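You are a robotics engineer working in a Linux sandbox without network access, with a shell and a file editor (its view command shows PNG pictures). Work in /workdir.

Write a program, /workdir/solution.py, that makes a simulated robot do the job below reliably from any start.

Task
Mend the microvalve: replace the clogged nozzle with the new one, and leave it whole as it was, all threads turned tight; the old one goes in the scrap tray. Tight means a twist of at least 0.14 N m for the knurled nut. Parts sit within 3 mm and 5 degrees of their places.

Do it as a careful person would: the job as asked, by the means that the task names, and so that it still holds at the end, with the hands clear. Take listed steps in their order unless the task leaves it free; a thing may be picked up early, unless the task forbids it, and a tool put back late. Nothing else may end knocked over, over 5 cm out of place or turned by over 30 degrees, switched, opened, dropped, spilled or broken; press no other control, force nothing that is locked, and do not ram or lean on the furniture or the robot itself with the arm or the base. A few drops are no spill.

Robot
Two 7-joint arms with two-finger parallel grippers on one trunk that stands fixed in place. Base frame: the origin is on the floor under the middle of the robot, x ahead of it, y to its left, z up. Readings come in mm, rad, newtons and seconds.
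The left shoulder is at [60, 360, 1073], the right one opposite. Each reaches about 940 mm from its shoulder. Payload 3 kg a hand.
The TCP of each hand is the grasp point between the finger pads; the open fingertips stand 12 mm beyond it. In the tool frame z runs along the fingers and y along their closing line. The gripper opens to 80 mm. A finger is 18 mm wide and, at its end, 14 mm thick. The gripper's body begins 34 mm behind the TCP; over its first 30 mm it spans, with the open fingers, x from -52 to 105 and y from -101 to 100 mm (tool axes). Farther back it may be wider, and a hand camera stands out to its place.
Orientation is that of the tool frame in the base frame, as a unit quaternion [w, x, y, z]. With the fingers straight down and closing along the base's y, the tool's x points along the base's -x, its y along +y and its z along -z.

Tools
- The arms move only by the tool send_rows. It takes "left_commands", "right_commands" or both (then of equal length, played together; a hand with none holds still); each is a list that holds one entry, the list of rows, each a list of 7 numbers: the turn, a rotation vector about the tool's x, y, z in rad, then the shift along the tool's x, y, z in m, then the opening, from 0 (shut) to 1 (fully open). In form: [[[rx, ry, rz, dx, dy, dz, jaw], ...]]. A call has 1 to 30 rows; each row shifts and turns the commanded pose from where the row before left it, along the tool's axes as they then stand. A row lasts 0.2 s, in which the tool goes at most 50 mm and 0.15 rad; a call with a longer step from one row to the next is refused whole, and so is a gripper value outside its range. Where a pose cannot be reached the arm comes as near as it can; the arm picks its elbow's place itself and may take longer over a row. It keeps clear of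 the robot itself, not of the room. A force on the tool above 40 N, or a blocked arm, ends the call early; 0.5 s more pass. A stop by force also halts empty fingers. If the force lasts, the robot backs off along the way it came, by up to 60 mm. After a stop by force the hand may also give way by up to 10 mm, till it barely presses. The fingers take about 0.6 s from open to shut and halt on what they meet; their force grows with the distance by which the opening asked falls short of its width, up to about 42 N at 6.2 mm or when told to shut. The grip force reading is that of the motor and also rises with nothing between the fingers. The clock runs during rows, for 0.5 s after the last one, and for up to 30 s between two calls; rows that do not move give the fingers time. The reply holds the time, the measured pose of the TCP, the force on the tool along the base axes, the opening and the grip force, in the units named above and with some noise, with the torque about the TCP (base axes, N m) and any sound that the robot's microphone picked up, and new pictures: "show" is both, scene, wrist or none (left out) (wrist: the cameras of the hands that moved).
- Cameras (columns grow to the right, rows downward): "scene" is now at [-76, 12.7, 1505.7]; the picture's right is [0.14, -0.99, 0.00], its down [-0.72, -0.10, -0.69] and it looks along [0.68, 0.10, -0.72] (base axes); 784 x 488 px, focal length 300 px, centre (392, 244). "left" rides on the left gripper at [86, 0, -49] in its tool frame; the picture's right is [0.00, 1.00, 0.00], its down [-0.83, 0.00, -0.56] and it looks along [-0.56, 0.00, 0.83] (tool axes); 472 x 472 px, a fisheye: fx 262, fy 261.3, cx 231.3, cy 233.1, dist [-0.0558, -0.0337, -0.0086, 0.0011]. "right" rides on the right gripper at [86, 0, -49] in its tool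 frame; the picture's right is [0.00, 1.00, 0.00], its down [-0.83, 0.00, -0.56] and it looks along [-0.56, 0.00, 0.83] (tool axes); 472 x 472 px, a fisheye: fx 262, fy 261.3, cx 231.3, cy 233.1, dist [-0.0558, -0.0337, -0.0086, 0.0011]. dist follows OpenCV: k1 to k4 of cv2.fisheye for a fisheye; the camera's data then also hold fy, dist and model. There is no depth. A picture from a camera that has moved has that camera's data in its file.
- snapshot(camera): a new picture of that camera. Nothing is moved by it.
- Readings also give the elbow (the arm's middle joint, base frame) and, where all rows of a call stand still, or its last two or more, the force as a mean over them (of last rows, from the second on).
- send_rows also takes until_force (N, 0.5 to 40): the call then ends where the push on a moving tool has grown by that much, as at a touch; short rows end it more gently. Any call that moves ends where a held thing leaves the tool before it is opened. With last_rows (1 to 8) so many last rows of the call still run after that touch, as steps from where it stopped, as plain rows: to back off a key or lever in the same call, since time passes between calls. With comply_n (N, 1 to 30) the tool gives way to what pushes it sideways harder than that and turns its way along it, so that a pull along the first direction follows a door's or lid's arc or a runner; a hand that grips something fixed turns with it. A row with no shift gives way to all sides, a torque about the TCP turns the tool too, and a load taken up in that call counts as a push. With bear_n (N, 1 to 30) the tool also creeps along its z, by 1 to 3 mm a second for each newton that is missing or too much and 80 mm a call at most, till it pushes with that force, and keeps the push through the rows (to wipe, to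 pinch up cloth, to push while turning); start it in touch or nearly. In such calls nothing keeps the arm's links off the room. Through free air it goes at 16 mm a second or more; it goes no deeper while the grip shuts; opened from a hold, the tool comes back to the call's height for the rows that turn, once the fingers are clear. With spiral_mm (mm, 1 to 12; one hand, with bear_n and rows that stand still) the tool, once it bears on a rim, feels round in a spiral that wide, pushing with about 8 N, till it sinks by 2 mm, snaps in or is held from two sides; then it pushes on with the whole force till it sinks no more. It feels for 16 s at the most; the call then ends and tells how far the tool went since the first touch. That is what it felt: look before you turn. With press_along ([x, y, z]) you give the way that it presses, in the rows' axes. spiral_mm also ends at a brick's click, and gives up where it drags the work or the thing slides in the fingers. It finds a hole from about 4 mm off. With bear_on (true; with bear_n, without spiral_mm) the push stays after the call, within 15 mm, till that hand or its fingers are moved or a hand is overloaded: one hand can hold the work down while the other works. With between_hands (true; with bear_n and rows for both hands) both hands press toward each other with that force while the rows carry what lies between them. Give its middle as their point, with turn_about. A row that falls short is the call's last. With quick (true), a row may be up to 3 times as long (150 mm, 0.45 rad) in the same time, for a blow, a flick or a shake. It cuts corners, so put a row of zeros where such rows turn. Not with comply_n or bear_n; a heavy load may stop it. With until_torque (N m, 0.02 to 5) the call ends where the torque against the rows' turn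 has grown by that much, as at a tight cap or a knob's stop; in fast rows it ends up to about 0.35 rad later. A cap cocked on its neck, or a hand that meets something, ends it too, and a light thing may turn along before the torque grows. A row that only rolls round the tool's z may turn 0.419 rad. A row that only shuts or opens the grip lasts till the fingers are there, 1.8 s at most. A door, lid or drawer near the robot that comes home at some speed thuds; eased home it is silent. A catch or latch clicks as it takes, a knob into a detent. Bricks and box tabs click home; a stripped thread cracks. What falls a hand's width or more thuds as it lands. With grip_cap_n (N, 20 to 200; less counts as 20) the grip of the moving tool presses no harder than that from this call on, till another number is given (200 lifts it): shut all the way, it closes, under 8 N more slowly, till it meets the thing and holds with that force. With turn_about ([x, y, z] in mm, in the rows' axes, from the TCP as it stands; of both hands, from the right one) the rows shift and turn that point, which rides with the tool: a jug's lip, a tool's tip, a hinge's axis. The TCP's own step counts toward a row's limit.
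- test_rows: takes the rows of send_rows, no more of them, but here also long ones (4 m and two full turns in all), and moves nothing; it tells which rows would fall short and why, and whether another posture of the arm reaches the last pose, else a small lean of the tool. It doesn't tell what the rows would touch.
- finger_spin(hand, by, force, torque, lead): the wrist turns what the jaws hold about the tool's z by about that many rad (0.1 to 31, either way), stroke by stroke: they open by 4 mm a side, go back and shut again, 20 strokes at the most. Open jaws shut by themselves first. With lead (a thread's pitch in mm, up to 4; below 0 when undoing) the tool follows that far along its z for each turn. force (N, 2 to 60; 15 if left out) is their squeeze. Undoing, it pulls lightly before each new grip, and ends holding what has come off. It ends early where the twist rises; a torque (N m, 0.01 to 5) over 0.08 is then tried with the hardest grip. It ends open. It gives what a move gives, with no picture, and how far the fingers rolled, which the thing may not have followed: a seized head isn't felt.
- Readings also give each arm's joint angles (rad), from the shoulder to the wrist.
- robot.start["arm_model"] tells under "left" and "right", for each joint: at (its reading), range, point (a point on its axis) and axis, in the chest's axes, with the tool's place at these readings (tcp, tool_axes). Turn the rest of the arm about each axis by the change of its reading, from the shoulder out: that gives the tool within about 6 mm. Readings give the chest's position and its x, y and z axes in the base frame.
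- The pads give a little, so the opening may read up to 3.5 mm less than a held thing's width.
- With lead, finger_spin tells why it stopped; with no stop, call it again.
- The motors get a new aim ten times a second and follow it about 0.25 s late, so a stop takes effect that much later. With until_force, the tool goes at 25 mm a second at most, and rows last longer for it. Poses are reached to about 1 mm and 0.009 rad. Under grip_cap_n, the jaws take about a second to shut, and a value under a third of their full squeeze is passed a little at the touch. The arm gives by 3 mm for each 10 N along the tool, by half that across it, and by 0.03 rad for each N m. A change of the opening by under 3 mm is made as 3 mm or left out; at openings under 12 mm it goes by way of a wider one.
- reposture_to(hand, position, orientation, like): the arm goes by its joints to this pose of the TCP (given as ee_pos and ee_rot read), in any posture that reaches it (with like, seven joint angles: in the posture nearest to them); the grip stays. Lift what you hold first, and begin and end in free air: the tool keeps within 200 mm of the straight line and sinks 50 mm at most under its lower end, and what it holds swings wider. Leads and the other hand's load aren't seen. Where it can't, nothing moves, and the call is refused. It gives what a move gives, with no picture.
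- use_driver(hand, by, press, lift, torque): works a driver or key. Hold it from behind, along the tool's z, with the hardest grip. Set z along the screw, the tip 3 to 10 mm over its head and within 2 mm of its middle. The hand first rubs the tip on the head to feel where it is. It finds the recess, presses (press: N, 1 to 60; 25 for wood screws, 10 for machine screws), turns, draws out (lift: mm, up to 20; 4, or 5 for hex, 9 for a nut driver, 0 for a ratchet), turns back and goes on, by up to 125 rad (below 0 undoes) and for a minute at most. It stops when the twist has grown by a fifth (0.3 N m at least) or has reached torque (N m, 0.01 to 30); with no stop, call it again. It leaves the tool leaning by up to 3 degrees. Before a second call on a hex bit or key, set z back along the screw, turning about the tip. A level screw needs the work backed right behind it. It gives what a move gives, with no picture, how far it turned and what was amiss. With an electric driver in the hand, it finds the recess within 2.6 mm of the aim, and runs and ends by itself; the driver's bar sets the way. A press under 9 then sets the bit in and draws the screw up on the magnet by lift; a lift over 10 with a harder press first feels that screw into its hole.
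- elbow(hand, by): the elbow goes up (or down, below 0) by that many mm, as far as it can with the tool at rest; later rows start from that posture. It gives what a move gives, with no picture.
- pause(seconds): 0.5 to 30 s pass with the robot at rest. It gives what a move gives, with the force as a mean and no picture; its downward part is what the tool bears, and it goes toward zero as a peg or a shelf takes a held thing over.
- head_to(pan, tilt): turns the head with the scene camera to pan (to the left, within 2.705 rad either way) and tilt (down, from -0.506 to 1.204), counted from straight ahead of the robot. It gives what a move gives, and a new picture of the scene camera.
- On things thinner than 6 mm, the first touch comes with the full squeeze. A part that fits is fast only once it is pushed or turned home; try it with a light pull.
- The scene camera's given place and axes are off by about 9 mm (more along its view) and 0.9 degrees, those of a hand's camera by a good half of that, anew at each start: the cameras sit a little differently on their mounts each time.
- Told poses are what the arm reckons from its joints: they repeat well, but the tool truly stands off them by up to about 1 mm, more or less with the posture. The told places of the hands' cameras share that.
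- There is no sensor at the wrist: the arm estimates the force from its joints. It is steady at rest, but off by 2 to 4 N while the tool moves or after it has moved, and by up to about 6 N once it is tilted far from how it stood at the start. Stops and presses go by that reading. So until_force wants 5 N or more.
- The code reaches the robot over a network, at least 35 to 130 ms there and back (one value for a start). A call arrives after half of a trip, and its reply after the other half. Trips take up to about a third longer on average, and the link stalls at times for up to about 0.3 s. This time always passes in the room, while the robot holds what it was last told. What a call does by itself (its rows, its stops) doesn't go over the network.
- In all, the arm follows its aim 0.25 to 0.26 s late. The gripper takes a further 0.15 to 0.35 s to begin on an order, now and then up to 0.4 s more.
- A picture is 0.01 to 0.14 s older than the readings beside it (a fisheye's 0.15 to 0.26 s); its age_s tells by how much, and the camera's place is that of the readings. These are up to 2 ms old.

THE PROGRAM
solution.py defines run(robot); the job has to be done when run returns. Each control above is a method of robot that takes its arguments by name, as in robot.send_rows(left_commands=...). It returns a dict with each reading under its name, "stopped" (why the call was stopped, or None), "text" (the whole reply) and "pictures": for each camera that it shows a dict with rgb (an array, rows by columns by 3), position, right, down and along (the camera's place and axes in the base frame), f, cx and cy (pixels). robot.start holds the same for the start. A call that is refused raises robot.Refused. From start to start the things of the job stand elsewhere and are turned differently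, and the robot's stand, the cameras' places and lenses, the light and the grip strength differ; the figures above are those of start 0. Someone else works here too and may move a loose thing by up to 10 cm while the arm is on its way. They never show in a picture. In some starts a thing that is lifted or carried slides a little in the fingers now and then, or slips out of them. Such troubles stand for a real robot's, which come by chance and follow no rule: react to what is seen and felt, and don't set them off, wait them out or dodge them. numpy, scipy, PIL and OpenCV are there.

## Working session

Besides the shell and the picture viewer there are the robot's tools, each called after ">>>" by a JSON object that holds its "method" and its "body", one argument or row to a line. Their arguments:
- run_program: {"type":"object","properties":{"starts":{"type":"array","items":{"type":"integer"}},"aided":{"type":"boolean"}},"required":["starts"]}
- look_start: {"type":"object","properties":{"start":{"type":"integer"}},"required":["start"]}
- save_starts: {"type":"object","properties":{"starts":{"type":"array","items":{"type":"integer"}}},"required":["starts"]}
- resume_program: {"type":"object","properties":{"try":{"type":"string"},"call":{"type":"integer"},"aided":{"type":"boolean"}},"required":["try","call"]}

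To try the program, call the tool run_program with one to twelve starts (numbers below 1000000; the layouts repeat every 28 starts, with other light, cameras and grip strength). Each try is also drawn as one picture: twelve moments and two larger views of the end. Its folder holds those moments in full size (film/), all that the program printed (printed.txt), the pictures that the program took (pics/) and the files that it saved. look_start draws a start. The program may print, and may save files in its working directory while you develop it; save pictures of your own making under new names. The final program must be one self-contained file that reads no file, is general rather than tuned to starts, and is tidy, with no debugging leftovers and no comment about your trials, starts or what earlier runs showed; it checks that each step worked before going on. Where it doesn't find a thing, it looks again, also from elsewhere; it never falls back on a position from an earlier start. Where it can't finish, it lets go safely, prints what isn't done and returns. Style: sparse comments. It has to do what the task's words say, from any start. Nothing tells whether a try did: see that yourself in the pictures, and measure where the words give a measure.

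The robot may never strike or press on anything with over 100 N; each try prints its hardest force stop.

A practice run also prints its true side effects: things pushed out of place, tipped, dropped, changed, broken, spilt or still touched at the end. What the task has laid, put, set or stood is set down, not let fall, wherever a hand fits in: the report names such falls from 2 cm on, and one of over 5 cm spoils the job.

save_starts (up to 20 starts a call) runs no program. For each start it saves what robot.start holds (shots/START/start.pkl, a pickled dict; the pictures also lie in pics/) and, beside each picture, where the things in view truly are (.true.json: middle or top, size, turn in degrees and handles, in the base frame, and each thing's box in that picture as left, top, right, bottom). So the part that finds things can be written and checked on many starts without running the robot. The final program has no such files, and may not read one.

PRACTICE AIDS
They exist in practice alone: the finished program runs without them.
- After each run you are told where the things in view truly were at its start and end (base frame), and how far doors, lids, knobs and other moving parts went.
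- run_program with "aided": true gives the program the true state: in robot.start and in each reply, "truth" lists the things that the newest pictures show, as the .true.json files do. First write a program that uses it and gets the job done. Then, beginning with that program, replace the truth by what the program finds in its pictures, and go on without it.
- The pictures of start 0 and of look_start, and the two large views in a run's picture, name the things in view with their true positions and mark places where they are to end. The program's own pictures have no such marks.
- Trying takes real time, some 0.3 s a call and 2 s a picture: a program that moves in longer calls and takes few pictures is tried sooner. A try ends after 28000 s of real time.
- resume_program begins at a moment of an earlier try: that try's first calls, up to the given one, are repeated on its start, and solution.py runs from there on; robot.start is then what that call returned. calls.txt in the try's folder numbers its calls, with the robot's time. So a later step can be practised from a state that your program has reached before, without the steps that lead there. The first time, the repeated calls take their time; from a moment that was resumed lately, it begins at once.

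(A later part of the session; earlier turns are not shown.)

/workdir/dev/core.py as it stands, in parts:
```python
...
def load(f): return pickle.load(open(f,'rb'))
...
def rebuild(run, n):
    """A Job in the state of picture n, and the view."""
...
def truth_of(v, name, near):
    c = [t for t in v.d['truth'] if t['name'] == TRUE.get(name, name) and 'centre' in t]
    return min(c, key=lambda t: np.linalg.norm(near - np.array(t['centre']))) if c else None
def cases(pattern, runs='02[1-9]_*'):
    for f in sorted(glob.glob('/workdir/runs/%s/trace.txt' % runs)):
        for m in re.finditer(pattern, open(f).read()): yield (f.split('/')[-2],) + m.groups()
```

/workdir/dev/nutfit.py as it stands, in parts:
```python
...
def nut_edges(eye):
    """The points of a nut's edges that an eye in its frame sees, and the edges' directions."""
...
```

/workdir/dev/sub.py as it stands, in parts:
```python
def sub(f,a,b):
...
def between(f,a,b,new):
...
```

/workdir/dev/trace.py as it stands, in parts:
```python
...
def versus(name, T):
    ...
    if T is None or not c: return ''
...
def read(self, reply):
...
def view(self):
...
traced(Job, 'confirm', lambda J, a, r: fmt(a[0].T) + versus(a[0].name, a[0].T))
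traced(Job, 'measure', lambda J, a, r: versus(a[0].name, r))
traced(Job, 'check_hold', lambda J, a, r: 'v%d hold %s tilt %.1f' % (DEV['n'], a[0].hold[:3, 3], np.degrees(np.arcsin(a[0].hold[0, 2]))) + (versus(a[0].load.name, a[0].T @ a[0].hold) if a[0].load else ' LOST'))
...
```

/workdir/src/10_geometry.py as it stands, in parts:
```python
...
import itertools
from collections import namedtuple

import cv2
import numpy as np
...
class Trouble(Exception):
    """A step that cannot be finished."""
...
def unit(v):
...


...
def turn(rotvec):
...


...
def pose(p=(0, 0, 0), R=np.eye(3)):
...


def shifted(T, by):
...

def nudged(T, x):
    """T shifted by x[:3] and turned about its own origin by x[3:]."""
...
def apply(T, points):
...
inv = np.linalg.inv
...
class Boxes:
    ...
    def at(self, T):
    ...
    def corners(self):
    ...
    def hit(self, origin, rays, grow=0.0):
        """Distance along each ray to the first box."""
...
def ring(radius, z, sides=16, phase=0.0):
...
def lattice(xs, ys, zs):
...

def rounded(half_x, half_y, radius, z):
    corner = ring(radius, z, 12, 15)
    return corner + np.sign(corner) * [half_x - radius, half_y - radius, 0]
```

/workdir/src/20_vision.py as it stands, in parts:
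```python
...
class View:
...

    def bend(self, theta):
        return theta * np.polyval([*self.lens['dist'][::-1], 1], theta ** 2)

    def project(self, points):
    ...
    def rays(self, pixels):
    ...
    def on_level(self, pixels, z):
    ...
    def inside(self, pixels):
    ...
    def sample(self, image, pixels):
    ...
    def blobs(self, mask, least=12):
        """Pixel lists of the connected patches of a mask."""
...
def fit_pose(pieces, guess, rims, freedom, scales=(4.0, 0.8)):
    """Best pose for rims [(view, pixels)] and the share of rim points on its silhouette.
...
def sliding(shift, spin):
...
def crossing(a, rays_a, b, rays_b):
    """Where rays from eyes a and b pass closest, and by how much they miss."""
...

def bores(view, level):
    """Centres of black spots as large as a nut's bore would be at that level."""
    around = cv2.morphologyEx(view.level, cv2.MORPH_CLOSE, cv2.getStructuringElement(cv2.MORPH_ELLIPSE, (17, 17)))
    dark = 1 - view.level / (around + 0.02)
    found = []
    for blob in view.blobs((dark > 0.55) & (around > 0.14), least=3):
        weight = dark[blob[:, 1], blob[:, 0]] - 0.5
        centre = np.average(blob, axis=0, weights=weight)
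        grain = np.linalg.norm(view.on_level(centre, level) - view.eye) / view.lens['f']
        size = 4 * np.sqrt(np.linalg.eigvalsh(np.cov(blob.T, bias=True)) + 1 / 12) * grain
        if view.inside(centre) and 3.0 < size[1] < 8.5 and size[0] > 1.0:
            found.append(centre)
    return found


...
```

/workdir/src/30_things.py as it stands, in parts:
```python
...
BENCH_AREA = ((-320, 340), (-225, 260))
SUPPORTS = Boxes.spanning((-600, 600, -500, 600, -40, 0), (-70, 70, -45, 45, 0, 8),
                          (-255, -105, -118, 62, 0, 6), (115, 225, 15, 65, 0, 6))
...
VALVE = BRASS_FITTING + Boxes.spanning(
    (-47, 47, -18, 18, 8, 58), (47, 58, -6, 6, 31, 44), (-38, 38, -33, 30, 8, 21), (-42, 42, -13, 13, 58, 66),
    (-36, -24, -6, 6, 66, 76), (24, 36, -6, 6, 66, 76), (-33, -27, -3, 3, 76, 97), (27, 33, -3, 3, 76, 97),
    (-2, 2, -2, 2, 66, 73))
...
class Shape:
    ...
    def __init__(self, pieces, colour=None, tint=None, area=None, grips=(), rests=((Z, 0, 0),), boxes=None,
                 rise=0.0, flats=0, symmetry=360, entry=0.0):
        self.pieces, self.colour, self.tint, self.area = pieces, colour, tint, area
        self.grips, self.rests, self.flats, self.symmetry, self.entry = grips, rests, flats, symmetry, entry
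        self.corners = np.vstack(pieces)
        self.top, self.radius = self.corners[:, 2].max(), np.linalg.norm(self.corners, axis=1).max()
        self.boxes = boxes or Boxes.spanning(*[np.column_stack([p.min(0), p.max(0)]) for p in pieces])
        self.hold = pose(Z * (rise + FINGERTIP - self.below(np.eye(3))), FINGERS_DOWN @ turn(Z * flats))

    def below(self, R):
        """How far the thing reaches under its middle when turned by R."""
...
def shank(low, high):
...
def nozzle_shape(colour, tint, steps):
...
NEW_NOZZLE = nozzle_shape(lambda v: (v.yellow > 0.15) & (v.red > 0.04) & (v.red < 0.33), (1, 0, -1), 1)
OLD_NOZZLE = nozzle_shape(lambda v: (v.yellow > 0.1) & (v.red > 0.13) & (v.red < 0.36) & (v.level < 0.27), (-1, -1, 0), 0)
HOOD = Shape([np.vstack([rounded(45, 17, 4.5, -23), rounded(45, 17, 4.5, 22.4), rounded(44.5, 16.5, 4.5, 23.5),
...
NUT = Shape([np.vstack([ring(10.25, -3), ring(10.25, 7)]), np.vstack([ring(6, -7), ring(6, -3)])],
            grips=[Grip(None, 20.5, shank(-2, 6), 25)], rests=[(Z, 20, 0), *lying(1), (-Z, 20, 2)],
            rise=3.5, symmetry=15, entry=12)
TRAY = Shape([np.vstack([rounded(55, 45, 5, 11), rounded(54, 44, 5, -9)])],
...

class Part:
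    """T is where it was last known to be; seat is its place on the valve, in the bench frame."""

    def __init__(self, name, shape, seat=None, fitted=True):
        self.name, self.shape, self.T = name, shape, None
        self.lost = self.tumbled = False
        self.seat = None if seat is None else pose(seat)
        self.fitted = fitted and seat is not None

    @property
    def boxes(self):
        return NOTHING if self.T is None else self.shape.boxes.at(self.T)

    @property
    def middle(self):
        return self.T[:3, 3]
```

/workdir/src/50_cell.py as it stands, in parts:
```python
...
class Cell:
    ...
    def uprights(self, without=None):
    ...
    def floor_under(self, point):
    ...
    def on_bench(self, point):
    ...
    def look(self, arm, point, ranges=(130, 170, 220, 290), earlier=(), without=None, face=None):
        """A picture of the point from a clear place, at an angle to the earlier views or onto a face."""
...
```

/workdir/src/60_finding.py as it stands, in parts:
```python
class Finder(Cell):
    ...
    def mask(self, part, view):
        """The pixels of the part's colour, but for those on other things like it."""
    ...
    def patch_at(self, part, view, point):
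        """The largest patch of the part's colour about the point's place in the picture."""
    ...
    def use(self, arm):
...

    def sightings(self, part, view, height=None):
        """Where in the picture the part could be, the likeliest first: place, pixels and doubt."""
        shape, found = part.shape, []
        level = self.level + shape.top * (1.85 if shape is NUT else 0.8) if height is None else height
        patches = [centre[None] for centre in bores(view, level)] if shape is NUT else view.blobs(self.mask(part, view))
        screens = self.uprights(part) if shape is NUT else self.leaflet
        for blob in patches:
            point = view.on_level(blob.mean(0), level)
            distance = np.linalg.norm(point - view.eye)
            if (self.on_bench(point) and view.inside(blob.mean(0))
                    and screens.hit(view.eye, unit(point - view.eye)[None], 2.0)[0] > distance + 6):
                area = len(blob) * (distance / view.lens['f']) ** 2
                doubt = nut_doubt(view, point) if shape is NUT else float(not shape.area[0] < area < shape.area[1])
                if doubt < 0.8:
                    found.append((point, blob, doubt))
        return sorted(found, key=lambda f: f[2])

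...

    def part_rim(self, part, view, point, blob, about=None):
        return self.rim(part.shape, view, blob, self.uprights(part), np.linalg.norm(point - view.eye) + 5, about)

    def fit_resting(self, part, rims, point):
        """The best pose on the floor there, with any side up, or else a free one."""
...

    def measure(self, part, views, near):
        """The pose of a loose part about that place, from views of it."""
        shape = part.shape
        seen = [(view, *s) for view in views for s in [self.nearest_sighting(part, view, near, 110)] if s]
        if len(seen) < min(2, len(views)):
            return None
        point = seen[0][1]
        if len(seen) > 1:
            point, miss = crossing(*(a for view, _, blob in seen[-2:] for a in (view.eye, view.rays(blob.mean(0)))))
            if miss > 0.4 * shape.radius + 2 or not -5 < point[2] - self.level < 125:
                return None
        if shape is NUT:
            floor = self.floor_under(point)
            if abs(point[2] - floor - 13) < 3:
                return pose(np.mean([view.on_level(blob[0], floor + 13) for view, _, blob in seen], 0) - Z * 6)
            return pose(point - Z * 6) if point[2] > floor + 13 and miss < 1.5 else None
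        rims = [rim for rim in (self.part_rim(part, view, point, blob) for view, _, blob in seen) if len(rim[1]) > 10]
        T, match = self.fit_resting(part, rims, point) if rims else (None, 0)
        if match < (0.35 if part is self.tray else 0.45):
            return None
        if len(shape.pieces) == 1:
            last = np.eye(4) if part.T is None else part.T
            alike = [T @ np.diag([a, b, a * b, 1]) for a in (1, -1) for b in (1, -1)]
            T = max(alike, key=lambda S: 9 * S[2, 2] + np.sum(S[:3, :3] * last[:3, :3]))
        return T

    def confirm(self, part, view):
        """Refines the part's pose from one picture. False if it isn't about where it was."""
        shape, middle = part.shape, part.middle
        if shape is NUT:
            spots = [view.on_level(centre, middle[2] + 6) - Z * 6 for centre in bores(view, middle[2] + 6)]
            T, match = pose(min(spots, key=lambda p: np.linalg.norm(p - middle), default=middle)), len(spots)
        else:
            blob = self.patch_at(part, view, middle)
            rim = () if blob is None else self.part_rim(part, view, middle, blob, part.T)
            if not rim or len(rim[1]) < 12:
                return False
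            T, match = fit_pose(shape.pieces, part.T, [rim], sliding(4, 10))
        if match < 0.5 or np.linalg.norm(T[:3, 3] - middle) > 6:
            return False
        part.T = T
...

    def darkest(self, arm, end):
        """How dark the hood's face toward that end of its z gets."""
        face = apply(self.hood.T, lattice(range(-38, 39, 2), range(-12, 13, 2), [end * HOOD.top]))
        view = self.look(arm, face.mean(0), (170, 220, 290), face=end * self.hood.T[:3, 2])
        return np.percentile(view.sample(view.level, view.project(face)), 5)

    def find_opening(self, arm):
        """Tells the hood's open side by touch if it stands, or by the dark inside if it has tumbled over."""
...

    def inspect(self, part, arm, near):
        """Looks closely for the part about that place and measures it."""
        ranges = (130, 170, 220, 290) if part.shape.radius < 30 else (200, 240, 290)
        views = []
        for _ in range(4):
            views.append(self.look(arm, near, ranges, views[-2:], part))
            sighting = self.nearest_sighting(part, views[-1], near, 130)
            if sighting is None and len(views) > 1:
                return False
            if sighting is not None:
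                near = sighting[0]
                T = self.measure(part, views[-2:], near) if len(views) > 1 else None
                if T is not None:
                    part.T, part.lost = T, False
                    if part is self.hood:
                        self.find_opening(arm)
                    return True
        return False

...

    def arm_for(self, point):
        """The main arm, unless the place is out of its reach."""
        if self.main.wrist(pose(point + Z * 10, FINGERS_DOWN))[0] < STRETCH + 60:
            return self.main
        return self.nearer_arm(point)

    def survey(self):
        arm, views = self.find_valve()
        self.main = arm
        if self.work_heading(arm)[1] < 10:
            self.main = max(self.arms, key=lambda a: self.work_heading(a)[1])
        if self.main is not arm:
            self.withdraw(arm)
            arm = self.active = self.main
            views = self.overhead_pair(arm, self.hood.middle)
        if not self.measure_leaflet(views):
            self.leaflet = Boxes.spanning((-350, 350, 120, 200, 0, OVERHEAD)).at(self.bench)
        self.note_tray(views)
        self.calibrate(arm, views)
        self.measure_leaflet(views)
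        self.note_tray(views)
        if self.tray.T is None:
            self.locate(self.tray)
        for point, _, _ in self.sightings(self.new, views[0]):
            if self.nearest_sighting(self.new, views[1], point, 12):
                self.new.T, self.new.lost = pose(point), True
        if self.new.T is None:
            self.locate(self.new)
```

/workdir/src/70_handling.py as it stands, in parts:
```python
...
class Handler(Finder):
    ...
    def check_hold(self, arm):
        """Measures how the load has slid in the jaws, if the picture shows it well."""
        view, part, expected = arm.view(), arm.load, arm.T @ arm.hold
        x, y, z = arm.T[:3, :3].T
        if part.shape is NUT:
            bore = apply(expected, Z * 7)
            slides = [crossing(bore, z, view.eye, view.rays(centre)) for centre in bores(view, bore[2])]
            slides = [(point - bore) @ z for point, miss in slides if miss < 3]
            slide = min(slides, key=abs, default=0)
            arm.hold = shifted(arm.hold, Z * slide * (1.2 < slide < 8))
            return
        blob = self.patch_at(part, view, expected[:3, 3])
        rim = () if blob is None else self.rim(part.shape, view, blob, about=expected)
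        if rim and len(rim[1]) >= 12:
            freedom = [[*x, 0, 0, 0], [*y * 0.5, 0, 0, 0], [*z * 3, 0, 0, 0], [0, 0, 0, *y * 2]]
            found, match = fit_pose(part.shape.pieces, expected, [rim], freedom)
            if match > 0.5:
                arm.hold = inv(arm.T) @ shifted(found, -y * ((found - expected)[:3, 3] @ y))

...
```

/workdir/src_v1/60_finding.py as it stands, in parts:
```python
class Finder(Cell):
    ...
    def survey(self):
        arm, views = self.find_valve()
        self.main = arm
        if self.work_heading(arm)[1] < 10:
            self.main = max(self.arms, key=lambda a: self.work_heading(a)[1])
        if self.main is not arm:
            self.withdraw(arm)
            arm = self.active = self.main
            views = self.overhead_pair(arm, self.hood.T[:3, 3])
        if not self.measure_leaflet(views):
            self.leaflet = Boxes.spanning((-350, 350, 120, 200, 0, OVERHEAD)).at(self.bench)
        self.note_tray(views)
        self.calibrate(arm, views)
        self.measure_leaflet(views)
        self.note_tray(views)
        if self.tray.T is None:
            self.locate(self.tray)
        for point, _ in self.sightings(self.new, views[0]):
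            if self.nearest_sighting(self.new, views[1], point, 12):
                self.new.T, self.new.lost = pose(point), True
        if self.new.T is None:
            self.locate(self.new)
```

View /workdir/a.png

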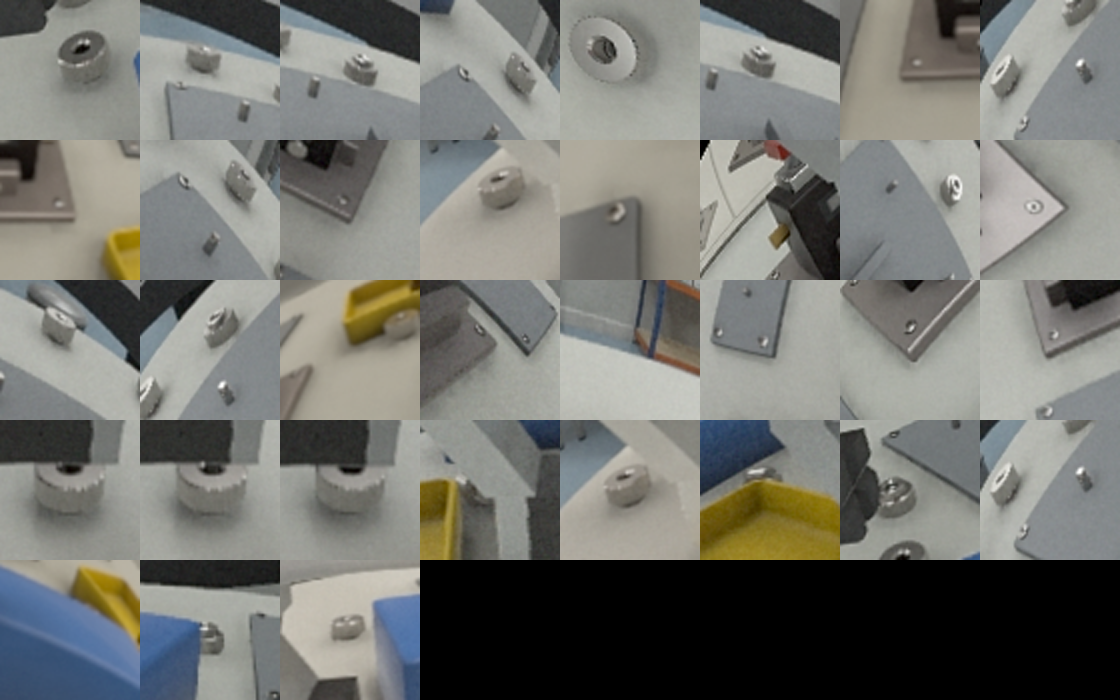

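```bash
cd /workdir && cat > /tmp/e4.py <<'EOF'
exec(open('/workdir/dev/sub.py').read())
V='20_vision.py'
between(V, "def bores(", None, '''def edge_match(view, points, ways, shifts):
    """For each shift, how well the picture's edges run through the points in those directions."""
    pixels, middle = view.project(points), points.mean(0)
    dx, dy = unit(view.project(points + ways) - pixels).T
    places = pixels + (view.project(middle + shifts) - view.project(middle))[:, None]
    return (view.sample(view.edges[0], places) * (dy ** 2 - dx ** 2) - view.sample(view.edges[1], places) * 2 * dx * dy).mean(1)
''')
sub(V, '''    def bend(self''', '''    @cached_property
    def edges(self):
        """The edges' doubled direction as two components, and their strength from 0 to 1."""
        dy, dx = np.gradient(np.log(self.level + 0.1))
        square = dx ** 2 + dy ** 2
        return np.array([dx ** 2 - dy ** 2, 2 * dx * dy, square]) / (square + (0.005 + 1.6 * np.median(square) ** 0.5) ** 2)

    def bend(self''')
sub('10_geometry.py', "from collections import namedtuple\n", "from collections import namedtuple\nfrom functools import cached_property\n")
sub('30_things.py', "class Part:", '''def nut_edges(T, eye):
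    """The points of a nut's edges that show from the eye, and the edges' directions."""
    eye = apply(inv(T), eye)
    side = unit(np.cross(Z, eye))
    circles = np.vstack([ring(r, z, int(3 * r)) for r, z in ((9.9, 6.8), (10, -2.9), (5.9, -6.9), (3.4, 7), (3.4, -7))])
    flanks = np.vstack([shank(low, high) + s * r * side for r, low, high in ((10.1, -2, 6), (6, -6, -4)) for s in (-1, 1)])
    points, ways = np.vstack([circles, flanks]), np.vstack([unit(np.cross(Z, circles)), np.tile(Z, (len(flanks), 1))])
    x, y, z = (points + unit(eye - points) * np.arange(1.5, 22, 0.7)[:, None, None]).T
    hidden = ((np.hypot(x, y) < 9.7) & (np.abs(z - 2) < 4.7)) | ((np.hypot(x, y) < 5.6) & (np.abs(z + 4) < 2.8))
    return apply(T, points[~hidden.any(1)]), ways[~hidden.any(1)] @ T[:3, :3].T


def fit_nut(views, guesses, shifts):
    """The match and the pose of the best of the guesses, each tried at all the shifts."""
    fits = []
    for T in guesses:
        match = np.mean([edge_match(view, *nut_edges(T, view.eye), shifts) for view in views], 0)
        fits.append((match.max(), shifted(T, shifts[match.argmax()])))
    return max(fits, key=lambda f: f[0])


class Part:''')
sub('10_geometry.py', "def rounded(", '''def square(reach, step):
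    steps = np.arange(-reach, reach + step / 2, step)
    return lattice(steps, steps, [0])


def rounded(''')
EOF
python3 /tmp/e4.py
cat > /tmp/m.py <<'EOF'
exec(open('/workdir/dev/core.py').read())
L=[]
for run,n,pos in cases(r'confirm nut v(\d+) -> True <\[([^\]]*)\]','02[14]_*'):
    J,A,v=rebuild(run,int(n)); near=apply(J.bench,np.array(pos.split(),float)); t=truth_of(v,'nut',near)
    if t is None: continue
    m,T=fit_nut([v],[pose(near+[1,-1.3,0])],square(5,0.33)); R=A.T[:3,:3].T
    m0,_=fit_nut([v],[pose(near+A.T[:3,0]*30)],square(5,0.33))
    L.append([m,m0,*(R@(near-t['centre']))[:2],*(R@(T[:3,3]-t['centre']))[:2]])
L=np.array(L); print(len(L),L.mean(0),L.std(0),L.min(0),L.max(0),sep='\n')
L=[]
for run,n in cases(r'check_hold . -> \w+ v(\d+)','02[14]_*'):
    J,A,v=rebuild(run,int(n))
    if not A.load or A.load.shape is not NUT: continue
    E=A.T@A.hold; t=truth_of(v,'nut',E[:3,3]); R=A.T[:3,:3]
    m,T=fit_nut([v],[E],shank(0,0)+np.arange(-2,8,.25)[:,None]*R[:,2])
    m2,T2=fit_nut([v],[E],lattice(np.arange(-3,3,.25),[0],np.arange(-2,8,.25))@R.T)
    L.append([m,m2,*(R.T@(E[:3,3]-t['centre']))[::2],(R.T@(T[:3,3]-t['centre']))[2],*(R.T@(T2[:3,3]-t['centre']))[::2]])
L=np.array(L); print(len(L),L.mean(0),L.std(0),L.min(0),L.max(0),sep='\n')
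# old nozzle colours
rows=[]
for f in sorted(glob.glob('runs/02[14]_*/v*.pkl')):
    d=load(f); t=[t for t in d['truth'] if t['name']=='clogged nozzle' and t['centre'][2]<745]
    if not t or np.linalg.norm(d['position']-np.array(t[0]['centre']))>200: continue
    run=f.split('/')[1]; n=int(f[-7:-4]); J,A,v=rebuild(run,n); c=np.array(t[0]['centre'],float)
    if not v.inside(v.project(c)) or np.isfinite((v.fingers+VALVE.at(J.bench)).hit(v.eye,unit(c-v.eye)[None],4))[0] or any(r[0]==run for r in rows): continue
    P=v.project(c+np.vstack([ring(4,-5),ring(3,-1)])); Q=v.project(c+np.vstack([ring(20,-14),ring(30,-14)]))
    rows.append((run,)); print(run,n,*[np.percentile(v.sample(im,P),[5,95]) for im in (v.red,v.yellow,v.level)],'|',*[np.percentile(v.sample(im,Q),[10,90]) for im in (v.red,v.yellow,v.level)])
EOF
python3 /tmp/m.py
```

```text
79
[ 0.57  0.06 -0.45 -0.2   0.02 -0.39]
[0.13 0.01 0.62 0.52 0.63 0.6 ]
[ 0.37  0.03 -1.83 -2.   -1.56 -1.59]
[0.83 0.11 0.98 1.08 2.15 0.98]
53
[ 0.54  0.55 -0.3  -0.2  -0.22 -0.48 -0.07]
[0.1  0.1  0.61 0.67 0.58 2.41 1.56]
[ 0.36  0.37 -1.45 -3.   -1.45 -4.16 -2.6 ]
[0.72 0.72 0.94 0.8  1.1  3.42 2.85]
021_start0 14 [0.24 0.27] [0.37 0.46] [0.09 0.13] | [0.08 0.1 ] [0.32 0.57] [0.53 0.74]
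021_start11 16 [0.19 0.24] [0.34 0.48] [0.11 0.16] | [0.09 0.11] [0.57 0.67] [0.42 0.66]
021_start12 19 [0.19 0.24] [0.37 0.52] [0.12 0.16] | [0.09 0.11] [0.38 0.46] [0.58 0.76]
021_start14 19 [0.19 0.25] [0.33 0.5 ] [0.1  0.16] | [0.1  0.12] [0.35 0.49] [0.5  0.85]
021_start2 19 [0.17 0.21] [0.3  0.43] [0.11 0.16] | [0.09 0.11] [0.57 0.71] [0.42 0.59]
021_start3 16 [0.22 0.29] [0.32 0.45] [0.1  0.15] | [0.09 0.11] [0.39 0.55] [0.5  0.83]
021_start7 16 [0.18 0.22] [0.33 0.48] [0.11 0.16] | [0.09 0.11] [0.58 0.67] [0.43 0.62]
021_start8 19 [0.18 0.24] [0.32 0.47] [0.1  0.14] | [0.1  0.12] [0.55 0.74] [0.36 0.5 ]
024_start1 12 [0.18 0.21] [0.36 0.47] [0.12 0.17] | [0.09 0.11] [0.49 0.71] [0.44 0.63]
024_start10 16 [0.24 0.29] [0.32 0.44] [0.08 0.13] | [0.1  0.11] [0.47 0.64] [0.43 0.73]
024_start11 12 [0.2 0.3] [0.25 0.44] [0.08 0.14] | [0.08 0.11] [0.36 0.47] [0.48 0.86]
024_start12 15 [0.19 0.23] [0.35 0.49] [0.12 0.17] | [0.09 0.1 ] [0.42 0.55] [0.48 0.77]
024_start14 12 [0.21 0.26] [0.37 0.48] [0.1  0.15] | [0.09 0.11] [0.3  0.44] [0.52 0.92]
024_start2 15 [0.17 0.21] [0.3  0.48] [0.12 0.16] | [0.09 0.11] [0.41 0.66] [0.46 0.61]
024_start20 12 [0.2  0.24] [0.34 0.44] [0.1  0.15] | [0.09 0.1 ] [0.48 0.7 ] [0.46 0.65]
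024_start21 13 [0.13 0.18] [0.2  0.29] [0.11 0.19] | [-0.01  0.01] [0.   0.01] [0.61 1.08]
024_start5 15 [0.18 0.21] [0.32 0.48] [0.13 0.17] | [0.09 0.11] [0.56 0.64] [0.44 0.68]
024_start6 12 [0.2  0.26] [0.33 0.47] [0.1  0.17] | [0.09 0.11] [0.37 0.53] [0.46 0.77]
024_start9 12 [0.18 0.21] [0.34 0.45] [0.11 0.15] | [0.09 0.1 ] [0.3  0.75] [0.42 0.56]
```

```bash
cd /workdir && cat > /tmp/e5.py <<'EOF'
exec(open('/workdir/dev/sub.py').read())
sub('30_things.py', "OLD_NOZZLE = nozzle_shape(lambda v: (v.yellow > 0.1) & (v.red > 0.13) & (v.red < 0.36) & (v.level < 0.27), (-1, -1, 0), 0)",
 "OLD_NOZZLE = nozzle_shape(lambda v: (v.yellow > 0.1) & (v.red > v.yellow / 3) & (v.red < 0.36) & (v.level < 0.27),\n                          (-1, -1, 0), 0)")
F='60_finding.py'
between(F, "    def sightings(", "    def part_rim", '''    def sightings(self, part, view):
        """Places where the picture shows something like the part, each with its pixels."""
        shape, found = part.shape, []
        for blob in view.blobs(self.mask(part, view)):
            point = view.on_level(blob.mean(0), self.level + 0.8 * shape.top)
            distance = np.linalg.norm(point - view.eye)
            if (self.on_bench(point) and view.inside(blob.mean(0))
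                    and shape.area[0] < len(blob) * (distance / view.lens['f']) ** 2 < shape.area[1]
                    and self.leaflet.hit(view.eye, unit(point - view.eye)[None])[0] > distance - 10):
                found.append((point, blob))
        return found

    def nearest_sighting(self, part, view, near, within):
        """The sighting whose line of sight passes nearest to that place."""
        found = [(np.linalg.norm(np.cross(unit(point - view.eye), near - view.eye)), point, blob)
                 for point, blob in self.sightings(part, view)]
        distance, point, blob = min(found, key=lambda f: f[0], default=(np.inf, None, None))
        return (point, blob) if distance < within else None

    def shows(self, part, view, points):
        """Which of the points are in the picture and not behind other known things."""
        sight = points - view.eye
        shown = view.inside(view.project(points))
        depth = (self.uprights(part) + view.fingers).hit(view.eye, unit(sight[shown]), 2.0)
        shown[shown] = depth > np.linalg.norm(sight[shown], axis=1) + 6
        return shown

    def nut_at(self, views, near, step):
        """The match and the pose of a nut resting about there, with any side up."""
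        floors = {round(self.floor_under(point), 1) for point in near + ring(7, 0, 4)}
        turns = [np.eye(3), turn(X * 180)] + [turn(Z * a) @ turn(Y * 90) for a in np.arange(0, 360, 20 * step)]
        guesses = [pose([*near[:2], floor + NUT.below(R)], R) for floor in floors for R in turns]
        return fit_nut(views, guesses, square(10, step))

    def nut_sightings(self, nut, view):
        """The likeliest places of a nut: where edges of all directions crowd on the bench, and fit one."""
        us, vs = (np.arange(low, high, 2.0) for low, high in BENCH_AREA)
        grid = apply(self.bench, lattice(us, vs, [9]))
        pixels, shown = view.project(grid), self.shows(nut, view, grid) & (np.linalg.norm(grid - view.eye, axis=1) < 380)
        a, b, strength = (cv2.GaussianBlur((view.sample(cv2.GaussianBlur(image, (0, 0), 1), pixels) * shown)
                                           .reshape(len(us), -1), (0, 0), 3) for image in view.edges)
        rough = strength - np.hypot(a, b)
        peaks = np.flatnonzero((rough == cv2.dilate(rough, np.ones((9, 9)))) & (rough > 0.3))
        screws, found = SUPPORTS.at(self.bench).corners(), []
        for i in peaks[np.argsort(-rough.flat[peaks])][:12]:
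            match, T = self.nut_at([view], grid[i], 1.25)
            likeness = match * rough.flat[i] - 0.1 * (np.linalg.norm(screws - T[:3, 3], axis=1).min() < 20)
            found.append((likeness, T[:3, 3]))
        return [point for likeness, point in sorted(found, key=lambda f: -f[0]) if likeness > 0.09]

''')
between(F, "    def measure(", "    def darkest(", '''    def measure(self, part, views, near):
        """The match and the pose of a loose part about that place, from views of it."""
        shape = part.shape
        if shape is NUT:
            views = [view for view in views if self.shows(part, view, near[None] + Z * 5)[0]]
            if len(views) < 3:
                return 0, None
            T = self.nut_at(views, near, 0.8)[1]
            return fit_nut(views, [nudged(T, [0, 0, 0, 0, 0, a]) for a in range(-8, 9, 4)], square(1, 0.25))
        seen = [(view, *s) for view in views for s in [self.nearest_sighting(part, view, near, shape.radius + 50)] if s][-2:]
        if len(seen) < min(2, len(views)):
            return 0, None
        point = seen[0][1]
        if len(seen) > 1:
            point, miss = crossing(*(a for view, _, blob in seen for a in (view.eye, view.rays(blob.mean(0)))))
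            if miss > 0.4 * shape.radius + 2 or not -5 < point[2] - self.level < 125:
                return 0, None
        rims = [rim for rim in (self.part_rim(part, view, point, blob) for view, _, blob in seen) if len(rim[1]) > 10]
        if not rims:
            return 0, None
        T, match = self.fit_resting(part, rims, point)
        if len(shape.pieces) == 1:
            last = np.eye(4) if part.T is None else part.T
            alike = [T @ np.diag([a, b, a * b, 1]) for a in (1, -1) for b in (1, -1)]
            T = max(alike, key=lambda S: 9 * S[2, 2] + np.sum(S[:3, :3] * last[:3, :3]))
        return match, T

    def confirm(self, part, view):
        """Refines the part's pose from one picture. False if it isn't about where it was."""
        shape, middle = part.shape, part.middle
        if shape is NUT:
            match, T = fit_nut([view], [part.T], square(5, 0.25))
            found = match > (0.25 if part.T[2, 2] > 0.9 else 0.17)
        else:
            blob = self.patch_at(part, view, middle)
            rim = () if blob is None else self.part_rim(part, view, middle, blob, part.T)
            if not rim or len(rim[1]) < 12:
                return False
            T, match = fit_pose(shape.pieces, part.T, [rim], sliding(4, 10))
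            found = match > 0.5
        if found and np.linalg.norm(T[:3, 3] - middle) < 5:
            part.T = T
            return True
        return False

''')
between(F, "    def inspect(", "    def arm_for(", '''    def close_look(self, part, point, earlier):
        ranges = (130, 170, 220, 290) if part.shape.radius < 30 else (200, 240, 290)
        return self.look(self.use(self.arm_for(point)), point, ranges, earlier[-2:], part)

    def inspect(self, part, near, views):
        """Looks at that place from more sides; the best match and pose of the part there."""
        best = 0, None
        for count in range(4):
            views = [*views, self.close_look(part, near, views)]
            if len(views) > 1:
                best = max(best, self.measure(part, views, near), key=lambda f: f[0])
            if best[0] > part.shape.certain or (count > 1 and best[0] < 0.55 * part.shape.certain):
                break
        return best

    def note_tray(self, views):
        for point, _ in self.sightings(self.tray, views[0]) + self.sightings(self.tray, views[-1]):
            match, T = self.measure(self.tray, views, point)
            if match > 0.35:
                self.tray.T = T
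                return

    def search_views(self, part):
        """Pictures of where the part was last, then of all the bench; and whether each is a close one."""
        views = []
        for _ in range(0 if part.T is None else 2):
            views.append(self.close_look(part, part.middle, views))
            yield views[-1], True
        places = apply(self.bench, [(u, v, 10) for u, v in ((0, -100), (190, -10), (-190, -60), (0, 100), (210, -150), (-200, 90))])
        for point in sorted(places, key=lambda p: 0 if part.T is None else np.linalg.norm(p - part.middle)):
            views = []
            for _ in range(2):
                views.append(self.look(self.use(self.arm_for(point)), point, (240, 300), views, part))
                if part is not self.tray and not self.confirm(self.tray, views[-1]):
                    self.note_tray(views[-1:])
                yield views[-1], False

    def locate(self, part):
        """Finds a loose part and measures how it lies."""
        tried, best = [], (0, None)
        for view, close in self.search_views(part):
            spots = self.nut_sightings(part, view) if part.shape is NUT else [p for p, _ in self.sightings(part, view)]
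            for spot in [s for s in spots[:3] if all(np.linalg.norm(s - t) > 18 for t in tried)][:2]:
                tried.append(spot)
                near = close and np.linalg.norm(spot - view.eye) < 170 + 2 * part.shape.radius
                best = max(best, self.inspect(part, spot, [view] * bool(near)), key=lambda f: f[0])
                if best[0] > part.shape.certain:
                    break
            if best[0] > part.shape.certain:
                break
        if best[0] < 0.55 * part.shape.certain:
            raise Trouble(f'the {part.name} was not found')
        part.T, part.lost = best[1], False
        if part is self.hood:
            self.find_opening(self.use(self.arm_for(part.middle)))

''')
sub(F, "        for point, _, _ in self.sightings(self.new, views[0]):", "        for point, _ in self.sightings(self.new, views[0]):")
sub('30_things.py', "rise=0.0, flats=0, symmetry=360, entry=0.0):", "certain=0.55, rise=0.0, flats=0, symmetry=360, entry=0.0):")
sub('30_things.py', "self.pieces, self.colour, self.tint, self.area = pieces, colour, tint, area", "self.pieces, self.colour, self.tint, self.area, self.certain = pieces, colour, tint, area, certain")
sub('30_things.py', "            rise=3.5, symmetry=15", "            certain=0.36, rise=3.5, symmetry=15")
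between('70_handling.py', "            bore = apply(expected", "            return\n", '''            match, found = fit_nut([view], [expected], np.arange(-1, 8, 0.25)[:, None] * z)
            arm.hold = inv(arm.T) @ found if match > 0.25 else arm.hold
''')
T='/workdir/dev/trace.py'
sub(T, "versus(a[0].name, r))", "' m%.2f' % r[0] + versus(a[0].name, r[1]))")
EOF
python3 /tmp/e5.py; grep -n "NOTE\|STOP" runs/024_*/trace.txt | cut -c1-170 | head -30;  N=12 W=150 dev/odd.sh 024 1 2 5 6 9 10 12 14 20
```

```text
runs/024_start1/trace.txt:107:  378    NOTE unreachable R <[ -31.2 -154.3   25.8] h-105 p-60>
runs/024_start1/trace.txt:108:  378    NOTE unreachable R <[ -31.2 -154.3   25.8] h-105 p-60>
runs/024_start1/trace.txt:109:  378    NOTE unreachable R <[ -31.2 -154.3   25.8] h-105 p-60>
runs/024_start11/trace.txt:137:  486   STOP <[-193.8 -159.5  130.8] h-28 p0> gap0.0 f[ 0.1 -0.4  2.1] stopped in row 4 (left hand): the held thing left  
runs/024_start20/trace.txt:129:  449    NOTE unreachable L <[ -53.7 -111.    26.9] h-165 p-55>
runs/024_start20/trace.txt:130:  449    NOTE unreachable L <[ -53.7 -111.    26.9] h-165 p-55>
runs/024_start20/trace.txt:132:  449    NOTE unreachable L <[ -53.7 -111.    51.9] h-165 p-55>
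runs/024_start20/trace.txt:133:  449    NOTE unreachable L <[ -53.7 -111.    51.9] h-165 p-55>
runs/024_start20/trace.txt:154:  510   STOP <[-140.1 -126.4  128.7] h11 p-0> gap0.0 f[1.2 0.  2.4] stopped in row 6 (left hand): the held thing left  thud
runs/024_start4/trace.txt:51:  185   STOP <[ 92.5 -61.1 141.4] h-137 p0> gap0.0 f[0.6 0.9 0.7] stopped in row 6 (right hand): the held thing left thud
== 1
 358 > locate new nozzle
 378 NOTE unreachable R <[ -31.2 -154.3 25.8] h-105 p-60>
 378 NOTE unreachable R <[ -31.2 -154.3 25.8] h-105 p-60>
 378 NOTE unreachable R <[ -31.2 -154.3 25.8] h-105 p-60>
 388 > locate new nozzle
 412 check_hold R -> None v19 hold [ 0.2 0. -0.4] tilt -0.2 err[0.5 0.2 1.2] dyaw0 truetilt0
 432 check_hold R -> None v22 hold [0.5 0. 9.3] tilt 0.2 err[0.6 0.7 0.3] dyaw0 truetilt1
 455 check_hold R -> None v25 hold [0. 0. 9.] tilt -0.1 err[0.1 0.6 0.5] dyaw1 truetilt1
 611 check_hold R -> None v27 hold [0.4 0. 9.1] tilt -0.1 err[0.2 0.4 0.5] dyaw-29 truetilt0
 774 check_hold R -> None v29 hold [-0. 0. 9.4] tilt -0.1 err[ 0.6 -0.1 -0.2] dyaw0 truetilt0
== 2
 46 > locate new nozzle
 410 > locate new nozzle
 438 > locate new nozzle
 470 > locate new nozzle
 493 check_hold R -> None v26 hold [-0.4 0. -0.8] tilt -0.6 err[-0.6 1. 0. ] dyaw0 truetilt0
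 520 check_hold R -> None v29 hold [0.1 0. 9.4] tilt -0.4 err[-1.1 1. 0.4] dyaw-0 truetilt0
 547 check_hold R -> None v32 hold [0. 0. 8.8] tilt -0.2 err[-0.4 1. -0.3] dyaw-19 truetilt0
 712 check_hold R -> None v34 hold [0.1 0. 8.6] tilt 0.1 err[-0.7 0.9 -0.6] dyaw-19 truetilt0
 874 check_hold R -> None v36 hold [0. 0. 9.9] tilt 0.1 err[-0. -0. -0.4] dyaw0 truetilt0
== 5
 359 confirm scrap tray v11 -> False <[ 170. -117.4 9. ] y110 t0@110> err[ 2.6 -6.2 -1.8] dyaw0 truetilt0
 359 > locate scrap tray
 376 > locate new nozzle
 404 check_hold R -> None v19 hold [-0.7 0. 0.4] tilt -0.4 err[1.2 1.3 0.2] dyaw0 truetilt0
 429 check_hold R -> None v22 hold [-0.2 0. 9.8] tilt 0.2 err[0.5 0.4 0.4] dyaw1 truetilt1
 456 check_hold R -> None v25 hold [ 0.1 0. 10. ] tilt -0.2 err[ 1.1 0.9 -1. ] dyaw-10 truetilt0
 610 check_hold R -> None v27 hold [-0.4 0. 9.7] tilt 0.2 err[ 0.6 0.9 -1.2] dyaw1 truetilt1
 767 check_hold R -> None v29 hold [1.5 0. 9.7] tilt 0.6 err[ 1.2 -0.4 0.8] dyaw0 truetilt0
== 6
 368 > locate new nozzle
 432 > locate new nozzle
 472 check_hold L -> None v25 hold [ 0.4 0. -0.2] tilt -0.8 err[-0.2 -0.4 -0.1] dyaw0 truetilt0
 500 check_hold L -> None v28 hold [-0.2 0. 9.4] tilt 0.1 err[ 0.1 -0.8 -0.3] dyaw-0 truetilt0
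 524 check_hold L -> None v31 hold [0.1 0. 8.2] tilt -0.1 err[ 0.1 -0.7 0.1] dyaw-23 truetilt0
 679 check_hold L -> None v33 hold [-0.4 0. 8.5] tilt -0.0 err[ 1.1 -0.3 0.1] dyaw-10 truetilt0
 838 check_hold L -> None v35 hold [ 0.8 0. 10.2] tilt 0.5 err[ 0.4 0.1 -0.5] dyaw0 truetilt0
== 9
 367 > locate new nozzle
 399 > locate new nozzle
 421 check_hold R -> None v19 hold [-0.8 0. 1. ] tilt -0.1 err[-0.2 0.2 0.2] dyaw-0 truetilt0
 444 check_hold R -> None v22 hold [0.3 0. 9.6] tilt -0.0 err[-0.3 0.3 -0.9] dyaw-0 truetilt0
 470 check_hold R -> None v25 hold [-0.2 0. 8.5] tilt -0.1 err[0.3 0. 0. ] dyaw3 truetilt0
 626 check_hold R -> None v27 hold [0.6 0. 8.6] tilt -0.3 err[ 0.2 -0.1 -0.6] dyaw5 truetilt0
 786 check_hold R -> None v29 hold [ 1. -0. 9.5] tilt 0.5 err[-0.2 0.2 0.1] dyaw0 truetilt0
== 10
 51 > locate new nozzle
 398 check_hold L -> None v18 hold [-0.1 0. 0.2] tilt -0.6 err[ 0.8 -0.3 -0.2] dyaw-1 truetilt0
 422 check_hold L -> None v21 hold [-0.4 -0. 9.4] tilt 0.2 err[ 0.6 -0.2 -0.3] dyaw-0 truetilt1
 447 check_hold L -> None v24 hold [-0. 0. 8.2] tilt -0.0 err[ 0.9 -0.6 0.4] dyaw-23 truetilt0
 628 check_hold L -> None v26 hold [-0.6 0. 7.9] tilt -0.0 err[0.8 0.1 0.2] dyaw1 truetilt0
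 799 check_hold L -> None v28 hold [0.5 0. 9.4] tilt 0.8 err[-0.3 0.4 0.1] dyaw0 truetilt0
== 12
 52 > locate new nozzle
 396 check_hold L -> None v17 hold [-4.7 -0. -1.2] tilt -0.2 err[-0.5 0.5 0.7] dyaw-1 truetilt0
 421 check_hold L -> None v20 hold [-0.4 0. 9.9] tilt 0.6 err[ 0.1 0. -0.2] dyaw-1 truetilt0
 443 check_hold L -> None v23 hold [-0.1 0. 9.1] tilt 0.1 err[-0. -0.7 0.4] dyaw23 truetilt0
 625 check_hold L -> None v25 hold [-0.2 0. 7.9] tilt -0.2 err[-0.3 0. -0.5] dyaw-22 truetilt0
 793 check_hold L -> None v27 hold [-0.4 0. 11.1] tilt 0.6 err[-0.6 -0.2 -2.2] dyaw0 truetilt0
== 14
 371 > locate new nozzle
 400 check_hold L -> None v16 hold [-0.8 0. -0.8] tilt 0.3 err[ 0.3 -0.4 -0.2] dyaw-1 truetilt0
 426 check_hold L -> None v19 hold [-1.3 0. 9.9] tilt 0.2 err[-0.1 -0.1 -0.6] dyaw0 truetilt0
 450 check_hold L -> None v22 hold [-0.1 0. 8.4] tilt -0.0 err[ 0.4 -0.4 -0.8] dyaw-23 truetilt1
 609 check_hold L -> None v24 hold [0.5 0. 8.2] tilt -0.0 err[-0. -0. -0.8] dyaw-23 truetilt1
 773 check_hold L -> None v26 hold [ 1.2 0. 10.2] tilt 0.0 err[-0.1 -0.2 -0.9] dyaw0 truetilt0
== 20
 359 > locate new nozzle
 396 > locate new nozzle
 427 > locate new nozzle
 449 NOTE unreachable L <[ -53.7 -111. 26.9] h-165 p-55>
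 449 NOTE unreachable L <[ -53.7 -111. 26.9] h-165 p-55>
 449 NOTE unreachable L <[ -53.7 -111. 51.9] h-165 p-55>
 449 NOTE unreachable L <[ -53.7 -111. 51.9] h-165 p-55>
 466 > locate new nozzle
 488 check_hold L -> None v25 hold [-0.1 0. 0.8] tilt -0.3 err[ 0.2 -0.3 -0.6] dyaw-0 truetilt0
 510 STOP <[-140.1 -126.4 128.7] h11 p-0> gap0.0 f[1.2 0. 2.4] r6 the held thing left thud
 510 > locate heater plate
 534 check_hold L -> None v31 hold [-0.4 0. 9.7] tilt 0.3 err[-0.3 0.1 -0.5] dyaw0 truetilt0
```

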